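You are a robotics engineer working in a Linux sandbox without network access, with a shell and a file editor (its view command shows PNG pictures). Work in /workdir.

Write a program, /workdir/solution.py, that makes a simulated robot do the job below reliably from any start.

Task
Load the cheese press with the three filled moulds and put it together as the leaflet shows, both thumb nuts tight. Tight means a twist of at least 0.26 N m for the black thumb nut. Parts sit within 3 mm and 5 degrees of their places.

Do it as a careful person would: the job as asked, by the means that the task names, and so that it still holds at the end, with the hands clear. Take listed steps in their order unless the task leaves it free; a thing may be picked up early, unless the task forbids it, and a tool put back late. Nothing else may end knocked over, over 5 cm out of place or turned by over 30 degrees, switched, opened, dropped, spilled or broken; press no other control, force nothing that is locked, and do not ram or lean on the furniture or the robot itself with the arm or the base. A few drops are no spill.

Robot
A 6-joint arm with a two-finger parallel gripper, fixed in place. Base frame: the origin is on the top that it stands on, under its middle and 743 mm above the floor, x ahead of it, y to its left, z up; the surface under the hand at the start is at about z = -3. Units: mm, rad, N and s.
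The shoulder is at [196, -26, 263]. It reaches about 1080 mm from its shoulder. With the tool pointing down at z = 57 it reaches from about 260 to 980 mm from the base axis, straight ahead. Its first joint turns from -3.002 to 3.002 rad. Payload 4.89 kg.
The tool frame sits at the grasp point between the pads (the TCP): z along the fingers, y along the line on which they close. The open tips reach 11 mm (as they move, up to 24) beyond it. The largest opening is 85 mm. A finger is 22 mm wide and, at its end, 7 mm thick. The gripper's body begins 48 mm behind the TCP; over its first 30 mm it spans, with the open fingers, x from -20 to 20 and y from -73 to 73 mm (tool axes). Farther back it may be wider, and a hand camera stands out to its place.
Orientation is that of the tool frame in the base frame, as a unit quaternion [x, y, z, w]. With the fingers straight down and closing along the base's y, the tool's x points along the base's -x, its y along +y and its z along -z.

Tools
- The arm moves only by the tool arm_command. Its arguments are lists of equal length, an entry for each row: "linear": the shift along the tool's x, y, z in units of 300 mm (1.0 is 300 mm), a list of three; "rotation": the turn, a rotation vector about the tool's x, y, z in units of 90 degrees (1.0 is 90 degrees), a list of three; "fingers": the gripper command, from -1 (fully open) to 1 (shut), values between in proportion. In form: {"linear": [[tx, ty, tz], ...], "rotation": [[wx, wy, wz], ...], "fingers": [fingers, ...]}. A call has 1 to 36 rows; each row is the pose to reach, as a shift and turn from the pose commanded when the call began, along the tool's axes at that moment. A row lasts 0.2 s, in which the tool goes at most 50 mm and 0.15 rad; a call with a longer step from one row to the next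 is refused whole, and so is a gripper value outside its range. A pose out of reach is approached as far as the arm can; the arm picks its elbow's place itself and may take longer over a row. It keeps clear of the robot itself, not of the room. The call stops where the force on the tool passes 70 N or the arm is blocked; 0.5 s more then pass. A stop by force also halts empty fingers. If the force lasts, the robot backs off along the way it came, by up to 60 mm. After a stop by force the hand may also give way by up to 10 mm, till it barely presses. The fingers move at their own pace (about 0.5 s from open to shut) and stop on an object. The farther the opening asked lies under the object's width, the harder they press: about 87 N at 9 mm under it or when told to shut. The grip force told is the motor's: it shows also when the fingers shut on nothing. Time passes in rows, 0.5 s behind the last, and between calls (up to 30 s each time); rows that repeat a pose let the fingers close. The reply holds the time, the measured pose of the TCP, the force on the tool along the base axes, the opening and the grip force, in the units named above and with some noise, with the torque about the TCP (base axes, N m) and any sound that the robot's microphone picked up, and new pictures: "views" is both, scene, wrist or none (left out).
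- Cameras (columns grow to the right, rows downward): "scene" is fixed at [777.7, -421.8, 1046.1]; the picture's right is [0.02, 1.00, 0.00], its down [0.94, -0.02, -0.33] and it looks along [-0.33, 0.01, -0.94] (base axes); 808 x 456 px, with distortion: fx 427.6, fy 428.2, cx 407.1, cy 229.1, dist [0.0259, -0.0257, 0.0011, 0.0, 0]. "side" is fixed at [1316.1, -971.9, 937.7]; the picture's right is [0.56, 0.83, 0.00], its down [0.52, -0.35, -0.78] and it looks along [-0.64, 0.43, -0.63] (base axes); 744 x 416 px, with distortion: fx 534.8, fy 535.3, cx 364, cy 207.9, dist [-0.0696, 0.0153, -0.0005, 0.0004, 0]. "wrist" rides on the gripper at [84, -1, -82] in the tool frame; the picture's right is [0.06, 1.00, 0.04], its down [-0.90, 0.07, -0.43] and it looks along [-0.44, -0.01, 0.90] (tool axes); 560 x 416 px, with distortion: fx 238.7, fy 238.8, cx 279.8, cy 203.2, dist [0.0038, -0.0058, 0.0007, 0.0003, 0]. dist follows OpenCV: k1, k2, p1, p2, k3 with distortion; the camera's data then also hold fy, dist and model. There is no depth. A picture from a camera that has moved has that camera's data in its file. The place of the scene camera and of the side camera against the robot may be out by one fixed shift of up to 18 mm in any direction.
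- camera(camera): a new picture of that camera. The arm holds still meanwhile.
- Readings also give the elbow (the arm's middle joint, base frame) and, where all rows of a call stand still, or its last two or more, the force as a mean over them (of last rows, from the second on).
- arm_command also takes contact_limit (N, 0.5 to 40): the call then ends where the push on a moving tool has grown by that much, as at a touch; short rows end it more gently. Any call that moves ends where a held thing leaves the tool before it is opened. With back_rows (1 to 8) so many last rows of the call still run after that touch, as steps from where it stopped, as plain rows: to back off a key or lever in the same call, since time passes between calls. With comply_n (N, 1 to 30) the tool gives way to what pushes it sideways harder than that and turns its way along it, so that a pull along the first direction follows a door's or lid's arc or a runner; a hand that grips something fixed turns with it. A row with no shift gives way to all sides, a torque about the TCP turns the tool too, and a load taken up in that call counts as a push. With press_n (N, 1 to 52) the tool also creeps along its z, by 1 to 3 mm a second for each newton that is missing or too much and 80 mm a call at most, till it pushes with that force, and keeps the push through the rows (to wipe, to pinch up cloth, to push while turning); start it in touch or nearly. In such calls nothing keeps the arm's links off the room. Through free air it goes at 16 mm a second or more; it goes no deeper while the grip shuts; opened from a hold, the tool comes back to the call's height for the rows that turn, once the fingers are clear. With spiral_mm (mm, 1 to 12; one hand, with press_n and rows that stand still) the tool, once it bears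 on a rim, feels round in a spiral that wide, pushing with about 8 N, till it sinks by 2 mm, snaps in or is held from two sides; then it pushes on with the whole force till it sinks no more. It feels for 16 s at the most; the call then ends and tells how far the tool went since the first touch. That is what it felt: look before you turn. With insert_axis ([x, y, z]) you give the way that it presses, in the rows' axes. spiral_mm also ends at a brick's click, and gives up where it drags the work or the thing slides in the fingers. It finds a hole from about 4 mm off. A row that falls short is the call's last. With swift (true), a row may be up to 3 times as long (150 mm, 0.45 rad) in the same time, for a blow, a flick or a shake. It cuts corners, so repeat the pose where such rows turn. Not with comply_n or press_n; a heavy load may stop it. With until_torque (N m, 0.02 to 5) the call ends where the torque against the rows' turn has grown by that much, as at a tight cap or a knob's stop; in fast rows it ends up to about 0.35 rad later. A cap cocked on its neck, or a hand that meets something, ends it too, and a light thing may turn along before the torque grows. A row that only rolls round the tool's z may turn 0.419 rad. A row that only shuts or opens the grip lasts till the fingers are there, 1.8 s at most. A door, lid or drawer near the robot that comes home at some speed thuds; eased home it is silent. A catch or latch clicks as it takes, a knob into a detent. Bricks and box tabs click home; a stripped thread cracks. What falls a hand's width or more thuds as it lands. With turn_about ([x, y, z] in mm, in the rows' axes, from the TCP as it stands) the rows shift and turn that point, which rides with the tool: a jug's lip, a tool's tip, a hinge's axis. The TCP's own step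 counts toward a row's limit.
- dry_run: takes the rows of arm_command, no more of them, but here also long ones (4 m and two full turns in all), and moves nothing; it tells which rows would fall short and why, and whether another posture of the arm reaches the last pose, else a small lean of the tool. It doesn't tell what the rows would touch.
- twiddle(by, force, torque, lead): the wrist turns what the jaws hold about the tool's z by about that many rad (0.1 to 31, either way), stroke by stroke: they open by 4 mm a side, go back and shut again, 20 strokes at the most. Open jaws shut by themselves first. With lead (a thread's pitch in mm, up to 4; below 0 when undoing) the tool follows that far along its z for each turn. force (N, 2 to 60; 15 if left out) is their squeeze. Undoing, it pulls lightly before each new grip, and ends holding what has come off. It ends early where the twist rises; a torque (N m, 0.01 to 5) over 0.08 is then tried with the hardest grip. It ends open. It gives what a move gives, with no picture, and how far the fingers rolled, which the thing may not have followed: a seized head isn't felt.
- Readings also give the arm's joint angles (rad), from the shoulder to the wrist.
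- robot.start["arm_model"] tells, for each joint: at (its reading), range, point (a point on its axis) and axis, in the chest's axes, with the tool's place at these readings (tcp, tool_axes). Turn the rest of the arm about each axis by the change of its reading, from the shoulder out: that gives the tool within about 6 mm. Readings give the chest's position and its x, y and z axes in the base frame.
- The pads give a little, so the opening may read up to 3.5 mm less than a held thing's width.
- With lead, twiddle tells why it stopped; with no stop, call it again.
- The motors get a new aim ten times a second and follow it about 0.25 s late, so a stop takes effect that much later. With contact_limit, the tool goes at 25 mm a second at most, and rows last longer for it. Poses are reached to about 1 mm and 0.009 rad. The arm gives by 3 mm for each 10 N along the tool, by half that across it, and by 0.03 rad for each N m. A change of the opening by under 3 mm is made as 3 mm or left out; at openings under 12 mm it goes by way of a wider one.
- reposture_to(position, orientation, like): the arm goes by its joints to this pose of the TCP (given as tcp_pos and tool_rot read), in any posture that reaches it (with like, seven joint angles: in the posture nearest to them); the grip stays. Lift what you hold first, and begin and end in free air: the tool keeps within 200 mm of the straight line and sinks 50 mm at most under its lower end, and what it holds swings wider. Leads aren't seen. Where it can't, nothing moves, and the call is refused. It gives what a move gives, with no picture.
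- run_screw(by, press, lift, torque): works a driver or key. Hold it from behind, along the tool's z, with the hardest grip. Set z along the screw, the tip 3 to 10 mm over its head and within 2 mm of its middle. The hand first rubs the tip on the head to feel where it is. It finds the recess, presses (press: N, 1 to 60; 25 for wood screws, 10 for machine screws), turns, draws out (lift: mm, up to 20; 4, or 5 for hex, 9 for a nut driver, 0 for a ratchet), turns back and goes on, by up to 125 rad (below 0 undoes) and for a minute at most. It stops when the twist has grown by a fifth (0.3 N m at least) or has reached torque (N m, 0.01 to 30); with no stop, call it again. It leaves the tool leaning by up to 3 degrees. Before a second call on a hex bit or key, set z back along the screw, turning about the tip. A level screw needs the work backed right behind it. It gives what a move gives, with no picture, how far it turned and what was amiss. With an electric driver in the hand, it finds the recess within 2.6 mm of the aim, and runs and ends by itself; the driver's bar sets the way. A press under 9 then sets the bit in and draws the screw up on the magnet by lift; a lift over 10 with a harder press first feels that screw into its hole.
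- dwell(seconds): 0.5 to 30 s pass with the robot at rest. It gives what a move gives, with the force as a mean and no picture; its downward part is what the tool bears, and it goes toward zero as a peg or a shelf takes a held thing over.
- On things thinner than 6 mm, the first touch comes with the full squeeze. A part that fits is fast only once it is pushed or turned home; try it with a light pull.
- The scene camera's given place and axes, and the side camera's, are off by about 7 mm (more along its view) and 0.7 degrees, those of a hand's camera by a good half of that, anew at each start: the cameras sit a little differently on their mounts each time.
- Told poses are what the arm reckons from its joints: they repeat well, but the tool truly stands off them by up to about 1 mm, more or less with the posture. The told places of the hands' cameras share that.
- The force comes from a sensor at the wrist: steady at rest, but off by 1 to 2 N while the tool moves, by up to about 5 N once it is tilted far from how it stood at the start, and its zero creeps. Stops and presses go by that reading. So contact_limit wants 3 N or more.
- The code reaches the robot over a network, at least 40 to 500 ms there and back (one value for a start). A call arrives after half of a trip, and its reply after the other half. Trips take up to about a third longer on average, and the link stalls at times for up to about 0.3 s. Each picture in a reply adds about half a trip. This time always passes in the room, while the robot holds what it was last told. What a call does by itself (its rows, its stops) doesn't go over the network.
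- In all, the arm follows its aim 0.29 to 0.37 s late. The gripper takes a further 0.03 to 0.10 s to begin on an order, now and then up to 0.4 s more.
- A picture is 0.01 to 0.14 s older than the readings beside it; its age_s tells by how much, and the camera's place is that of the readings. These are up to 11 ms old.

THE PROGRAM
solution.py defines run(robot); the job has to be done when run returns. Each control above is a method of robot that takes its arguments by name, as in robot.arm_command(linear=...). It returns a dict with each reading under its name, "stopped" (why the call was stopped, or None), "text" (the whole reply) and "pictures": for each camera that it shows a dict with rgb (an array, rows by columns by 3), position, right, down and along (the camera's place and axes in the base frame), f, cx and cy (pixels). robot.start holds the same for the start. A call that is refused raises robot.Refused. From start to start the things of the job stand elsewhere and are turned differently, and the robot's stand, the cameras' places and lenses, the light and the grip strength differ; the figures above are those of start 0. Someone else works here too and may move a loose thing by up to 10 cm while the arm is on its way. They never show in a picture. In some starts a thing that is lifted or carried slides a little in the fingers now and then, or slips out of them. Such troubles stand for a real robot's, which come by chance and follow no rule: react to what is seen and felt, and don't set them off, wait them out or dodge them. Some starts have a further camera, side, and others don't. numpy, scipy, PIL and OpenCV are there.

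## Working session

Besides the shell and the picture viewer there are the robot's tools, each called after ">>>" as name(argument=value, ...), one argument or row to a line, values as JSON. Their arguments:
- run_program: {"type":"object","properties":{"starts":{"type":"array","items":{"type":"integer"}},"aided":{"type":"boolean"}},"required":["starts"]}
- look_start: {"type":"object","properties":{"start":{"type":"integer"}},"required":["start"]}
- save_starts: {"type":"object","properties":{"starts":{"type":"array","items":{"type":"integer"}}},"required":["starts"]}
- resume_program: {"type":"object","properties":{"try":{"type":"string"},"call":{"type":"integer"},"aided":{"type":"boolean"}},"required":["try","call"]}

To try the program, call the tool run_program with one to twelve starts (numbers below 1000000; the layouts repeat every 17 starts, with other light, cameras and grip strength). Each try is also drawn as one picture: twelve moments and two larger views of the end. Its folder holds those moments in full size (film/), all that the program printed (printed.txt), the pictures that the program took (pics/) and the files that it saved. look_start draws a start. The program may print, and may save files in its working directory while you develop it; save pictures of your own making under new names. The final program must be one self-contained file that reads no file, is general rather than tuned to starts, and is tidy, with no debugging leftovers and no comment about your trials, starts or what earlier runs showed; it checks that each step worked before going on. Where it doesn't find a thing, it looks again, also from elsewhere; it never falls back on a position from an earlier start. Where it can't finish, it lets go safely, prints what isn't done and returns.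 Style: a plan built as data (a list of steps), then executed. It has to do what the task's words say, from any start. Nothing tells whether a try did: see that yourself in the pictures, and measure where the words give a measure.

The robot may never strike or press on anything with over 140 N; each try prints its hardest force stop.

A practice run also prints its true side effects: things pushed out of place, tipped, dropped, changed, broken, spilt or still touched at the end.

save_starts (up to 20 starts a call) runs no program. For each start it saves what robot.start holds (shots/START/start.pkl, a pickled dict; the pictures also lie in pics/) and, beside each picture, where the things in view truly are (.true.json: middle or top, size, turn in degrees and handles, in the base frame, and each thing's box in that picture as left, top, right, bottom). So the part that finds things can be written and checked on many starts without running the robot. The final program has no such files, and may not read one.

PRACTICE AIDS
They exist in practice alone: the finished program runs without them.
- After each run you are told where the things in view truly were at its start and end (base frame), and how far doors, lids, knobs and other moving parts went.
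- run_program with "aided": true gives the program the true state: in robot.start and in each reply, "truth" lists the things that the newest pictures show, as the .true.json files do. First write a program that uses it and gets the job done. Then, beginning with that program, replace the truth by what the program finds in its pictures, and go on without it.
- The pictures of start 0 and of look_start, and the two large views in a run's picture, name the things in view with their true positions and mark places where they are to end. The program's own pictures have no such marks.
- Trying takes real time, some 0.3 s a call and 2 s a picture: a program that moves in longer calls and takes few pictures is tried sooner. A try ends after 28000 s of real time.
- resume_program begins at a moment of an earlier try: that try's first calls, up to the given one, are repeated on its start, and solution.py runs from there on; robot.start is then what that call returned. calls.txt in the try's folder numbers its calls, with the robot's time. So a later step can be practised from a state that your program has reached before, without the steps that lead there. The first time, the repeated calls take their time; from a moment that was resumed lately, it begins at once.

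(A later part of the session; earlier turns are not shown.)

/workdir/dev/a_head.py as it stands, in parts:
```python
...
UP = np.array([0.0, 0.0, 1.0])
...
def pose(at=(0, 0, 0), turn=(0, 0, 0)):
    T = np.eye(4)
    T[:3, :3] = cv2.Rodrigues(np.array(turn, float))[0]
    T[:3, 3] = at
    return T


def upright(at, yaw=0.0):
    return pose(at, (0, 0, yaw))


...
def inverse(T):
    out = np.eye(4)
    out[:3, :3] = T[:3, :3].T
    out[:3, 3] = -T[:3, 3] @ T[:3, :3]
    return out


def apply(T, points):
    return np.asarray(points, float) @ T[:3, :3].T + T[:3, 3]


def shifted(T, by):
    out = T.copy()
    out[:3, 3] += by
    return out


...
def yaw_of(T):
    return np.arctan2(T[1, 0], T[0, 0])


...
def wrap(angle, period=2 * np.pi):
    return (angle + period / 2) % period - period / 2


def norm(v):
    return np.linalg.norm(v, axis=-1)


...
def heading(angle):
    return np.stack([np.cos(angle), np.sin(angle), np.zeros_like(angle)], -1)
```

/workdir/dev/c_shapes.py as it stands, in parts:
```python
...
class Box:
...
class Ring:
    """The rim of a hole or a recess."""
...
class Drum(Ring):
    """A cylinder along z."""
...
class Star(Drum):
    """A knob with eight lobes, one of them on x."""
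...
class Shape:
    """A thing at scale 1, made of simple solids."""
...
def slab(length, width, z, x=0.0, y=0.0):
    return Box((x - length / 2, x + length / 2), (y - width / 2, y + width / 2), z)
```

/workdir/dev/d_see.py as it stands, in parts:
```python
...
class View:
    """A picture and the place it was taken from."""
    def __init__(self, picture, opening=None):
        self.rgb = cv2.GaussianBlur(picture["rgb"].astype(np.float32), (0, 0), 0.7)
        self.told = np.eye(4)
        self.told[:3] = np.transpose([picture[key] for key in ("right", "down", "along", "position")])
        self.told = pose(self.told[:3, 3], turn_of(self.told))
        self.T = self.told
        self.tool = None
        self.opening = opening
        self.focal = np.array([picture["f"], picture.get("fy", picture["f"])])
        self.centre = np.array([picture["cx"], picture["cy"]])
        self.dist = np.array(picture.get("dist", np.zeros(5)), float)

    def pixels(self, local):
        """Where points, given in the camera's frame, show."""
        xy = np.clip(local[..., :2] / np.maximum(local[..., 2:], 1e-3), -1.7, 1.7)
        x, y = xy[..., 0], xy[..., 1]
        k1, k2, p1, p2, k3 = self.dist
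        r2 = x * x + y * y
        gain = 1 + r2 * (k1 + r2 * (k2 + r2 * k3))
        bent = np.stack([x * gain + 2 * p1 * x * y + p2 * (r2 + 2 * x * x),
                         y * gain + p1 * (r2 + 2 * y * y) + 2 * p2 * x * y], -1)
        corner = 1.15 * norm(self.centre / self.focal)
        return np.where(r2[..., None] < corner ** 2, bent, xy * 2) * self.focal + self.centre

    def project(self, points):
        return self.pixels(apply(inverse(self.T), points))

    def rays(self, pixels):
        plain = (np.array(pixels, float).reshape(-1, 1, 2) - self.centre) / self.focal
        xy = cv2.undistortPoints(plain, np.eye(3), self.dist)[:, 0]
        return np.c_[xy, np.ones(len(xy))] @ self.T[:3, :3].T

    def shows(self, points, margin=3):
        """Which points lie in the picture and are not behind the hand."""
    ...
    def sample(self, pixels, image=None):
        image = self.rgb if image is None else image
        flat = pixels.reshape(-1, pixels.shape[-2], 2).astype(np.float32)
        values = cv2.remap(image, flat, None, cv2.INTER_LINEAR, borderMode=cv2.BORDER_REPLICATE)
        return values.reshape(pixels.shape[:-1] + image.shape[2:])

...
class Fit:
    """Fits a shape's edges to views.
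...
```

View /workdir/tmp/o.png

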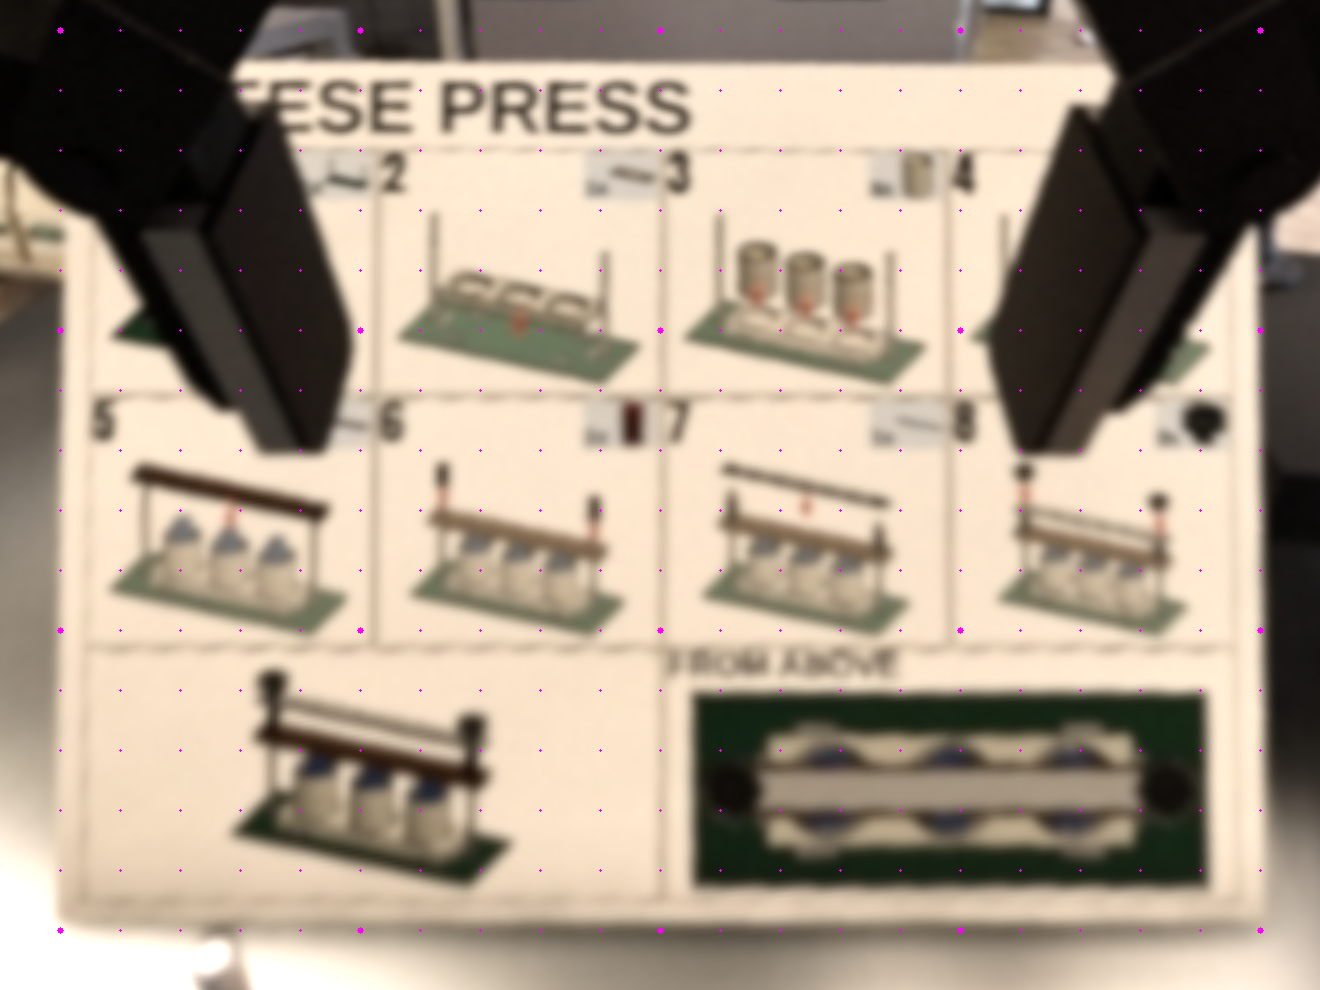

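```bash
cd /workdir; python3 - <<'E'
s=open('dev/c_shapes.py').read()
s+='''
def ramp(x, zero, one):
    return np.clip((x - zero) / (one - zero), 0, 1)


class Kind(Shape):
    """A kind of part.

    face: height of its top face; colour: how well tones (red, blue, light) suit it; period: the turn
    after which it looks the same (0: round); grip: its width between the pads; tips: the height on it
    that the finger tips go down to; squeeze: how far under its width the fingers are sent.
    """

    def __init__(self, name, solids, spacing, face, colour, period=0.0, grip=0.0, tips=0.0, squeeze=0.0):
        super().__init__(name, solids, spacing)
        self.face, self.colour, self.period = face, colour, period
        self.grip, self.tips, self.squeeze = grip, tips, squeeze
        self.long = period == np.pi


PLATE, POST_X, POST_TOP, PITCH = 10.0, 122.0, 164.0, 68.0
SIGNS = (-1, 1)
BASE = Kind("press base",
            [slab(290, 110, (0, PLATE))]
            + [slab(22, 5, (PLATE, 15.3), 75.6 * a, 33.7 * b) for a in SIGNS for b in SIGNS]
            + [slab(5, 39.5, (PLATE, 15.3), 105.8 * a) for a in SIGNS]
            + [Drum(3.75, (16, POST_TOP), POST_X * a) for a in SIGNS],
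            3.5, PLATE, lambda red, blue, light: ramp(np.maximum(red, blue), -0.02, -0.1) * ramp(light, 20, 35), np.pi)
BLOCK = Kind("drip block", [slab(204.3, 60.3, (0, 18))] + [Ring(25.55, 18, PITCH * k) for k in (-1, 0, 1)],
             3.0, 18, lambda red, blue, light: ramp(np.hypot(red, blue), 0.22, 0.12) * ramp(light, 70, 120),
             np.pi, grip=60, tips=4, squeeze=7)
MOULD = Kind("mould", [Drum(25, (0, 60)), Ring(22, 60)],
             2.5, 60, lambda red, blue, light: ramp(blue, -0.04, -0.12) * ramp(abs(red - 0.06), 0.2, 0.11),
             grip=50, tips=30, squeeze=4)
FOLLOWER = Kind("follower", [Drum(21, (0, 10)), Drum(10.9, (10, 38))],
                2.0, 38, lambda red, blue, light: ramp(blue - red, 0.15, 0.32) * ramp(blue, 0.03, 0.1),
                grip=22, tips=24, squeeze=6)
WOOD = Kind("wooden bar", [slab(274, 29.8, (0, 16))] + [Ring(4.75, 16, POST_X * a) for a in SIGNS],
            3.0, 16, lambda red, blue, light: ramp(red, 0.1, 0.28) * ramp(blue, -0.03, -0.12),
            np.pi, grip=30, tips=2, squeeze=10)
SPRING = Kind("spring", [Drum(9.4, (0, 32)), Ring(4.6, 32)],
              1.6, 32, lambda red, blue, light: ramp(red + 0.7 * blue, 0.26, 0.45) * ramp(red, 0.25, 0.4),
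              grip=19, tips=15, squeeze=5)
STEEL = Kind("steel bar", [slab(274, 22.1, (0, 6))] + [Ring(4.9, 6, POST_X * a) for a in SIGNS],
             3.0, 6, lambda red, blue, light: ramp(np.hypot(red, blue), 0.3, 0.16) * ramp(light, 20, 40),
             np.pi, grip=22, tips=-3, squeeze=10)
NUT = Kind("thumb nut", [Drum(9, (0, 14.5)), Star(18.8, 17.25, (14.5, 24.5))],
           1.6, 24.5, lambda red, blue, light: ramp(np.hypot(red, blue), 0.4, 0.22) * ramp(light, 150, 45),
           np.pi / 4, grip=35, tips=9, squeeze=6)
LEAFLET = Shape("leaflet", [Box((-200, 200), (2, 289), (-0.2, 0.1)), Box((11, 182), (15, 79), (0.1, 0.3))], 6.0)
LEAFLET_SLOPE = np.radians(61.5)


class Thing:
    """A shape with its pose and scale."""

    def __init__(self, kind, T, scale, score=0.0):
        self.kind, self.T, self.scale, self.score = kind, T, scale, score
        self.at = T[:3, 3]
        self.matrix = T @ np.diag([scale, scale, scale, 1.0])

    def moved(self, T):
        return Thing(self.kind, T, self.scale, self.score)

    def point(self, local):
        return apply(self.matrix, local)

    def local(self, points):
        return apply(np.linalg.inv(self.matrix), points)

    def hides(self, eye, points):
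        return self.kind.hides(self.local(eye), self.local(points))

'''
open('dev/c_shapes.py','w').write(s)
s=open('dev/d_see.py').read()
s=s.replace('''    def pixels(self, local):''','''        self.cast = np.zeros(2)

    def tones(self):
        """Red and blue against green, free of the camera's colour cast, and the brightness."""
        log = np.log(self.rgb + 8)
        return log[..., 0] - log[..., 1] - self.cast[0], log[..., 2] - log[..., 1] - self.cast[1], self.rgb.mean(-1)

    def colour_cast(self, around):
        """The commonest tone around a point, which is that of the steel table."""
        points = grid(around, 330, 6).reshape(-1, 3)
        tones = self.sample(self.project(points), np.dstack(self.tones()).astype(np.float32))[self.shows(points)]
        tones = tones[(tones[:, 2] > 45) & (tones[:, 2] < 235), :2] + self.cast
        cast = np.zeros(2)
        for width in (0.15, 0.1, 0.06, 0.04, 0.04):
            weight = np.exp(-0.5 * (norm(tones - cast) / width) ** 2)
            cast = weight @ tones / (weight.sum() + 1e-9)
        return cast

    def pixels(self, local):''').replace("np.zeros(5)), float)\n\n        self.cast","np.zeros(5)), float)\n        self.cast")
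s=s.replace("- 32.8","- 33.3")
open('dev/d_see.py','w').write(s)
E
cat > dev/e_find.py <<'E'

def grid(middle, radius, step):
    ticks = np.arange(-int(radius / step), int(radius / step) + 1) * step
    return np.stack(np.meshgrid(ticks, ticks, [0.0]), -1)[:, :, 0] + middle


def face_pattern(kind):
    """The edges of a part's top face with their weights, and points that lie on that face."""
    groups = {}
    for points, along in kind.lines:
        if np.all(np.abs(points[:, 2] - kind.face) < 0.01):
            way = int(abs(along[0, 0])) if np.ptp(along, axis=0).max() < 0.01 else "round"
            groups.setdefault(way, []).append(np.c_[points[:, :2], np.arctan2(along[:, 1], along[:, 0])])
    groups = {way: np.vstack(lines) for way, lines in groups.items()}
    weight = np.concatenate([np.full(len(rows), (0.5 if way == 0 else 1) / len(rows)) for way, rows in groups.items()])
    edges = np.vstack(list(groups.values()))
    half = edges[:, :2].max(0) * ((0.9, 0.7) if kind.long else 0.55)
    inside = np.stack(np.meshgrid(np.linspace(-1, 1, 25 if kind.long else 5), np.linspace(-1, 1, 5)), -1) * half
    return edges[:, :2], edges[:, 2], weight / weight.sum(), inside.reshape(-1, 2)


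def search(view, kind, scale, around, radius, count=1, blind=()):
    """The likeliest places, best first, of a part that stands upright on the level of `around`."""
    top = np.asarray(around, float) + kind.face * scale * UP
    step = np.clip((view.T[2, 3] - top[2]) / view.focal[0], 1.5 if kind.long else 1.0, 2.0 if kind.long else 1.6)
    step *= 2 if kind is BASE else 1
    points = grid(top, radius + 0.55 * kind.length * scale, step)
    flat, size = points.reshape(-1, 3), points.shape[:2]
    seen = view.shows(flat)
    for thing in blind:
        seen[seen] = ~thing.hides(view.T[:3, 3], flat[seen])
    seen = seen.reshape(size).astype(np.float32)
    pixels = view.project(points)
    plan = view.sample(pixels)
    gx, gy = (cv2.Sobel(plan, -1, *order, scale=0.125) for order in ((1, 0), (0, 1)))
    gain = seen / ((gx * gx + gy * gy).sum(-1) + 6.0 ** 2)
    bends = [cv2.GaussianBlur(part.sum(-1) * gain, (0, 0), 0.7) for part in (gy * gy - gx * gx, -2 * gx * gy)]
    tint = view.sample(pixels, kind.colour(*view.tones()).astype(np.float32)) * seen
    edges, angles, weight, inside = face_pattern(kind)
    half = int(norm(edges).max() * scale / step) + 2

    def gather(image, spots, values, yaw):
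        kernel = np.zeros((2 * half + 1,) * 2, np.float32)
        cells = np.rint(spots @ upright((0, 0, 0), yaw)[:2, :2].T * scale / step).astype(int) + half
        np.add.at(kernel, (cells[:, 1], cells[:, 0]), values)
        return cv2.filter2D(image, -1, kernel, borderType=cv2.BORDER_CONSTANT)

    best, best_yaw = np.zeros(size, np.float32), np.zeros(size)
    for yaw in np.linspace(0, kind.period, 1 + int(kind.period * half / 2.2), endpoint=False):
        score = (gather(bends[0], edges, weight * np.cos(2 * (angles + yaw)), yaw)
                 + gather(bends[1], edges, weight * np.sin(2 * (angles + yaw)), yaw))
        score = np.maximum(score, 0) * np.minimum(1.25 * gather(tint, inside, 1 / len(inside), yaw), 1)
        best_yaw[score > best] = yaw
        best = np.maximum(best, score)
    best[norm(points - top) > radius] = 0
    found = []
    while len(found) < count and best.max() > 0.1:
        cell = np.unravel_index(best.argmax(), size)
        found.append(Thing(kind, upright(points[cell] - kind.face * scale * UP, best_yaw[cell]), scale, best[cell]))
        best[norm(points - points[cell]) < 0.8 * kind.width * scale] = 0
    return found


def refine(thing, views, slack=6.0, depth=8.0, turn=0.1, tilt=0.0, reaches=(6, 4, 3, 2, 2), others=()):
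    """The thing, moved to where its edges show; its score is the share of them that was found."""
    pivot = thing.point((0, 0, thing.kind.face))

    def trial(x):
        return thing.moved(pose(pivot + x[:3], x[3:]) @ pose(-pivot) @ thing.T)

    spread = (slack, slack, depth, tilt, tilt, turn if thing.kind.period else 0)
    fit = Fit(thing.kind, views, lambda x, view: inverse(view.T) @ trial(x).matrix, spread, reaches, others)
    result = trial(fit.x)
    result.score = fit.support
    return result


def find_leaflet(views, base):
    """The leaflet on its stand, found by the dark panel at its lower right."""
    panel = LEAFLET.solids[1]
    middle = (panel.low + panel.high) / 2
    slope = pose(turn=(LEAFLET_SLOPE, 0, 0))
    level = base.at[2] + apply(slope, middle)[2]
    corners = np.array([[x, y, 0] for x, y in itertools.product(*zip(panel.low[:2], panel.high[:2]))])
    guesses = []
    for view in views:
        red, blue, light = view.tones()
        dark = (light < 0.55 * ndimage.maximum_filter(light, 25)) & (red < 0.0) & (red + blue < -0.12)
        dark = cv2.morphologyEx(dark.astype(np.uint8), cv2.MORPH_CLOSE, np.ones((5, 5)))
        for contour in cv2.findContours(dark, cv2.RETR_EXTERNAL, cv2.CHAIN_APPROX_SIMPLE)[0]:
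            hull = cv2.convexHull(contour).astype(np.float32)
            area = cv2.contourArea(hull)
            if area < 400:
                continue
            moments = cv2.moments(hull)
            ray = view.rays([moments["m10"] / moments["m00"], moments["m01"] / moments["m00"]])[0]
            spot = view.T[:3, 3] + ray * (level - view.T[2, 3]) / min(ray[2], -1e-3)
            if not 130 < norm(spot - base.at) < 800:
                continue
            for yaw in np.radians(np.arange(0, 360, 3)):
                T = upright((0, 0, 0), yaw) @ slope
                T = shifted(T, spot - apply(T, middle))
                if (view.T[:3, 3] - spot) @ T[:3, 2] > 0:
                    quad = cv2.convexHull(view.project(apply(T, corners)).astype(np.float32))
                    common = cv2.intersectConvexConvex(hull, quad)[0]
                    guesses.append((common / max(area + cv2.contourArea(quad) - common, area), T))
    tried, best = [], None
    for overlap, T in sorted(guesses, key=lambda guess: -guess[0]):
        if overlap < 0.5 or len(tried) == 6:
            break
        if any(np.abs(T - other)[:3, 3].max() < 10 for other in tried):
            continue
        tried.append(T)

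        def trial(x, T=T):
            spot = apply(T, middle) * (1, 1, 0)
            return Thing(LEAFLET, upright(spot + (x[0], x[1], 0), x[2]) @ pose(-spot) @ T, 1 + x[3])

        fit = Fit(LEAFLET, views, lambda x, view: inverse(view.T) @ trial(x).matrix, (15, 15, 0.1, 0.04),
                  (12, 9, 7, 5, 4, 3))
        if fit.support > (best.score if best else 0.3):
            best = trial(fit.x)
            best.score = fit.support
    return best

E
cat > tmp/det.py <<'E'
exec(open('dev/load.py').read())
cv2.setNumThreads(1)
K={'white drip block':(BLOCK,1,7.5),'wooden press bar':(WOOD,1,18),'steel top bar':(STEEL,1,18),'filled cheese mould':(MOULD,3,3),'blue follower':(FOLLOWER,3,3),'red spring':(SPRING,2,4),'black thumb nut':(NUT,2,4)}
def one(s):
    d=pickle.load(open(f'shots/{s}/start.pkl','rb')); v=View(d['pictures']['scene']); seen={}
    for c in ['side','wrist','scene']:
        if c in d['pictures']:
            for t in json.load(open(f'shots/{s}/pics/000_{c}.true.json'))['things']: t['in']=c=='scene' and 'box' in t; seen[(t['name'],tuple(t['centre']))]=t
    T=list(seen.values()); tb=[t for t in T if 'base' in t['name']][0]; t0=time.time()
    mid=v.T[:3,3]-v.T[:3,2]*v.T[2,3]/v.T[2,2]; v.cast=v.colour_cast(mid)
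    b=max((f for sc in(.94,1,1.06) for f in search(v,BASE,sc,mid,600)),key=lambda f:f.score)
    o=f"{s} base {b.score:.2f} {norm(b.at[:2]-tb['centre'][:2]):.0f} {np.degrees(wrap(yaw_of(b.T)-np.radians(tb['yaw']),np.pi)):.0f} mid {norm(mid-b.at):.0f}"
    B=Thing(BASE,upright([*tb['centre'][:2],tb['foot_top_z'][0]],np.radians(tb['yaw'])),tb['size'][0]/290)
    if norm(B.at-b.at)<50: v.T=shifted(v.T,B.at-b.at)
    v.cast=v.colour_cast(B.at)
    lf=find_leaflet([v],B); tl=[t for t in T if 'leaf' in t['name']]
    if lf and tl: o+=f" leaf {lf.score:.2f} {norm((lf.at+heading(yaw_of(lf.T)+np.pi/2)*92*lf.scale)[:2]-tl[0]['centre'][:2]):.0f}"
    if lf:
        u,w=np.meshgrid(np.arange(-200,200,2.),np.arange(290,0,-2.)); cv2.imwrite(f'tmp/leaf_{s:02d}.png',v.sample(v.project(lf.point(np.stack([u,w,0*u],-1))),d['pictures']['scene']['rgb'])[...,::-1])
    if not lf: o+=' NOLEAF'
    if not lf and tl: lf=Thing(LEAFLET,upright([*tl[0]['centre'][:2],B.at[2]],np.radians(tl[0]['yaw']))@pose((0,-92,0),(LEAFLET_SLOPE,0,0)),1.02)
    for n,(k,c,z) in K.items():
        F=search(v,k,B.scale,B.at+[0,0,z],680,c+1,[lf] if lf else []); o+=' '+k.name.split()[-1 if not k.long else 0][:3]
        for f in F:
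            e=min([norm(f.at[:2]-t['centre'][:2]) for t in T if t['name']==n],default=99); o+=f" {f.score*100:.0f}"+('x' if e>14 else '')
    return o+f' {time.time()-t0:.0f}s'
from multiprocessing import Pool
for o in Pool(2).imap(one,[s for s in sorted(map(int,os.listdir('shots')))][eval(sys.argv[1])]): print(o,flush=True)
E
OMP_NUM_THREADS=1 python3 tmp/det.py "slice(0,36)"
```

```text
0 base 0.71 19 0 mid 147 leaf 0.85 2 dri 86 47x woo 62 35x ste 66 44x mou 81 77 71 42x fol 68 56 45 25x spr 67 62 59x nut 85 77 28x 25s
1 base 0.40 9 -0 mid 118 NOLEAF dri 63 38x woo 57 32x ste 62 35x mou 80 76 72 47x fol 71x 65x 58 40x spr 64 59 nut 88 79 39x 27s
2 base 0.70 15 -0 mid 65 dri 46 35x woo 22 14x ste 37 35x mou 82 81 73 35x fol 66 62 59x 34x spr 68 58 16x nut 89 84 41x 28s
3 base 0.55 17 -1 mid 38 leaf 0.90 4 dri 91 50x woo 67 32x ste 77 40x mou 83 79 76 32x fol 71 62 48 25x spr 72 71 54x nut 79 69 39x 45s
4 base 0.58 9 1 mid 108 leaf 0.86 8 dri 86 35x woo 50 37x ste 58 36x mou 81 80 78 36x fol 65 64 60 31x spr 76 72 30x nut 60 58 57x 45s
5 base 0.70 16 -1 mid 88 dri 88 40x woo 63 31x ste 74 39x mou 82 76 74 41x fol 63 62 59 39x spr 70 69 38x nut 90 84 40x 32s
6 base 0.63 5 1 mid 60 leaf 0.81 3 dri 85 36x woo 47 25x ste 44 31x mou 80 74 74 39x fol 64 60 57 spr 56 50 40x nut 73 65 38x 26s
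7 base 0.58 17 -1 mid 114 leaf 0.78 3 dri 87 42x woo 56 30x ste 51 35x mou 78 75 69 35x fol 56 54 49 31x spr 60 56 31 nut 86 77 57x 26s
8 base 0.61 19 2 mid 52 dri 74 38x woo 19 18x ste 36x 31x mou 80 78 77 32x fol 65 65 61x 38x spr 60 23 12 nut 81 63 44x 25s
9 base 0.62 15 -1 mid 89 leaf 0.87 4 dri 86 44x woo 65 38x ste 49 30x mou 79 77 71 42x fol 66 63 53 spr 60 60 33x nut 83 81 56x 29s
10 base 0.66 22 2 mid 84 leaf 0.80 3 dri 87 40x woo 63 37x ste 54 44x mou 82 80 76 32x fol 75 68 67 47x spr 63 56 50 nut 77 77 38x 32s
11 base 0.62 4 1 mid 85 leaf 0.82 6 dri 91 44x woo 65 31x ste 71 36x mou 83 81 77 39x fol 64 61 55 15x spr 78 73 38x nut 77 76 57x 42s
12 base 0.74 25 0 mid 64 leaf 0.65 5 dri 86 45x woo 57 31x ste 76 45x mou 75 68 67 43x fol 64x 56x 54x 47x spr 67 64 nut 92 86 48x 29s
13 base 0.60 9 -1 mid 8 leaf 0.88 6 dri 92 46x woo 67 32x ste 82 46x mou 87 79 78 36x fol 84 77 69 spr 71 66 36x nut 80 78 49x 43s
14 base 0.59 15 -0 mid 77 leaf 0.85 3 dri 87 42x woo 71 31x ste 63 39x mou 82 80 77 32x fol 64 63 61 18x spr 64 56 26x nut 72 66 63x 39s
15 base 0.56 23 -1 mid 74 dri 74 38x woo 47 27x ste 41 37x mou 80 79 74 56x fol 83 80 69 spr 63 54 38 nut 82 71 63x 26s
16 base 0.70 10 0 mid 121 leaf 0.82 7 dri 83 51x woo 41 33x ste 54 36x mou 83 75 74 39x fol 64x 59x 58 47x spr 69 62 35 nut 84 83 33x 29s
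17 base 0.66 10 -0 mid 50 leaf 0.78 2 dri 90 50x woo 65 34x ste 70 45x mou 78 76 76 46x fol 72 61 56 spr 69 68 67x nut 80 76 42x 25s
18 base 0.71 6 1 mid 73 NOLEAF dri 89 48x woo 66 33x ste 80 44 mou 84 81 81 35x fol 67 60 59 14x spr 72 68 46 nut 81 75 46x 34s
19 base 0.53 15 -0 mid 36 leaf 0.87 2 dri 85 35x woo 67 37x ste 51 30x mou 77 76 72 31x fol 78 76 68 spr 60 56 35x nut 75 67 46x 27s
20 base 0.68 10 -1 mid 54 leaf 0.73 5 dri 89 40x woo 71 29x ste 78 37x mou 81 79 77 34x fol 69 68 55 26x spr 75 74 45x nut 81 60 52x 42s
21 base 0.57 4 1 mid 96 dri 90 37x woo 55 36x ste 49 32x mou 81 81 81 26x fol 64 63 61 32x spr 74 47 23x nut 73 47x 41x 37s
22 base 0.67 16 -1 mid 44 dri 86 42x woo 60 24x ste 52 36x mou 84 77 73 33x fol 68 67 57 23x spr 64 51 45x nut 82 81 56x 29s
23 base 0.66 11 1 mid 26 dri 86 36x woo 57 32x ste 43 32x mou 81 79 74 27x fol 63 62 60 28x spr 58 23x nut 80 75 59x 24s
24 base 0.65 5 -0 mid 94 leaf 0.86 1 dri 88 44x woo 62 35x ste 74 38x mou 75 71 67 45x fol 58 57 55 30x spr 69 65 56 nut 89 87 39x 27s
25 base 0.66 24 1 mid 9 dri 87 40x woo 64 33x ste 61 40x mou 83 81 78 30x fol 71 63 61 18x spr 63 63 38x nut 82 78 59x 28s
26 base 0.58 5 0 mid 20 dri 81 37x woo 62 32x ste 48 33x mou 77 77 71 41x fol 72 63 62 15x spr 63 56 33 nut 75 71 57x 28s
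27 base 0.60 4 1 mid 84 leaf 0.87 2 dri 84 38x woo 63 41x ste 49 42x mou 80 79 72 32x fol 69 68 63 spr 59 57 44x nut 79 72 52x 24s
28 base 0.69 22 1 mid 92 leaf 0.88 6 dri 92 48x woo 69 27x ste 73 40x mou 83 82 81 34x fol 62 61 55 25x spr 74 71 34x nut 83 82 47x 42s
30 base 0.53 6 -2 mid 5 leaf 0.83 5 dri 90 42x woo 66 32x ste 58 32x mou 85 81 77 23x fol 88 79 69 29x spr 73 72 38x nut 75 72 49x 43s
31 base 0.53 12 0 mid 43 dri 90 44x woo 60 38x ste 46 36x mou 80 77 73 35x fol 69 64 62 21x spr 68 67 38x nut 61x 59x 58 31s
32 base 0.63 15 -1 mid 20 dri 57 52x woo 42 26x ste 43 36x mou 82 80 77 52x fol 65 61 60 26x spr 77 62 52 nut 88 86 48x 26s
33 base 0.71 8 -1 mid 72 leaf 0.87 4 dri 89 47x woo 65 35x ste 72 41x mou 81 81 80 35x fol 65 62 60 27x spr 73 68 42x nut 69 67 63x 39s
34 base 0.60 11 0 mid 63 dri 82 48x woo 63 38x ste 53 38x mou 81 80 80 47x fol 71 67 57 spr 62 61 25x nut 79 65 43x 24s
35 base 0.56 16 -0 mid 26 leaf 0.82 3 dri 81 42x woo 53 35x ste 49 39x mou 76 72 70 36x fol 71 71 67 25x spr 57 51 37 nut 78 73 40x 26s
36 base 0.61 6 1 mid 102 leaf 0.90 11 dri 87 36x woo 51 36x ste 40 35x mou 85 82 79 29x fol 80 76 62 34x spr 75x 70x 35x nut 73 61 51x 35s
```

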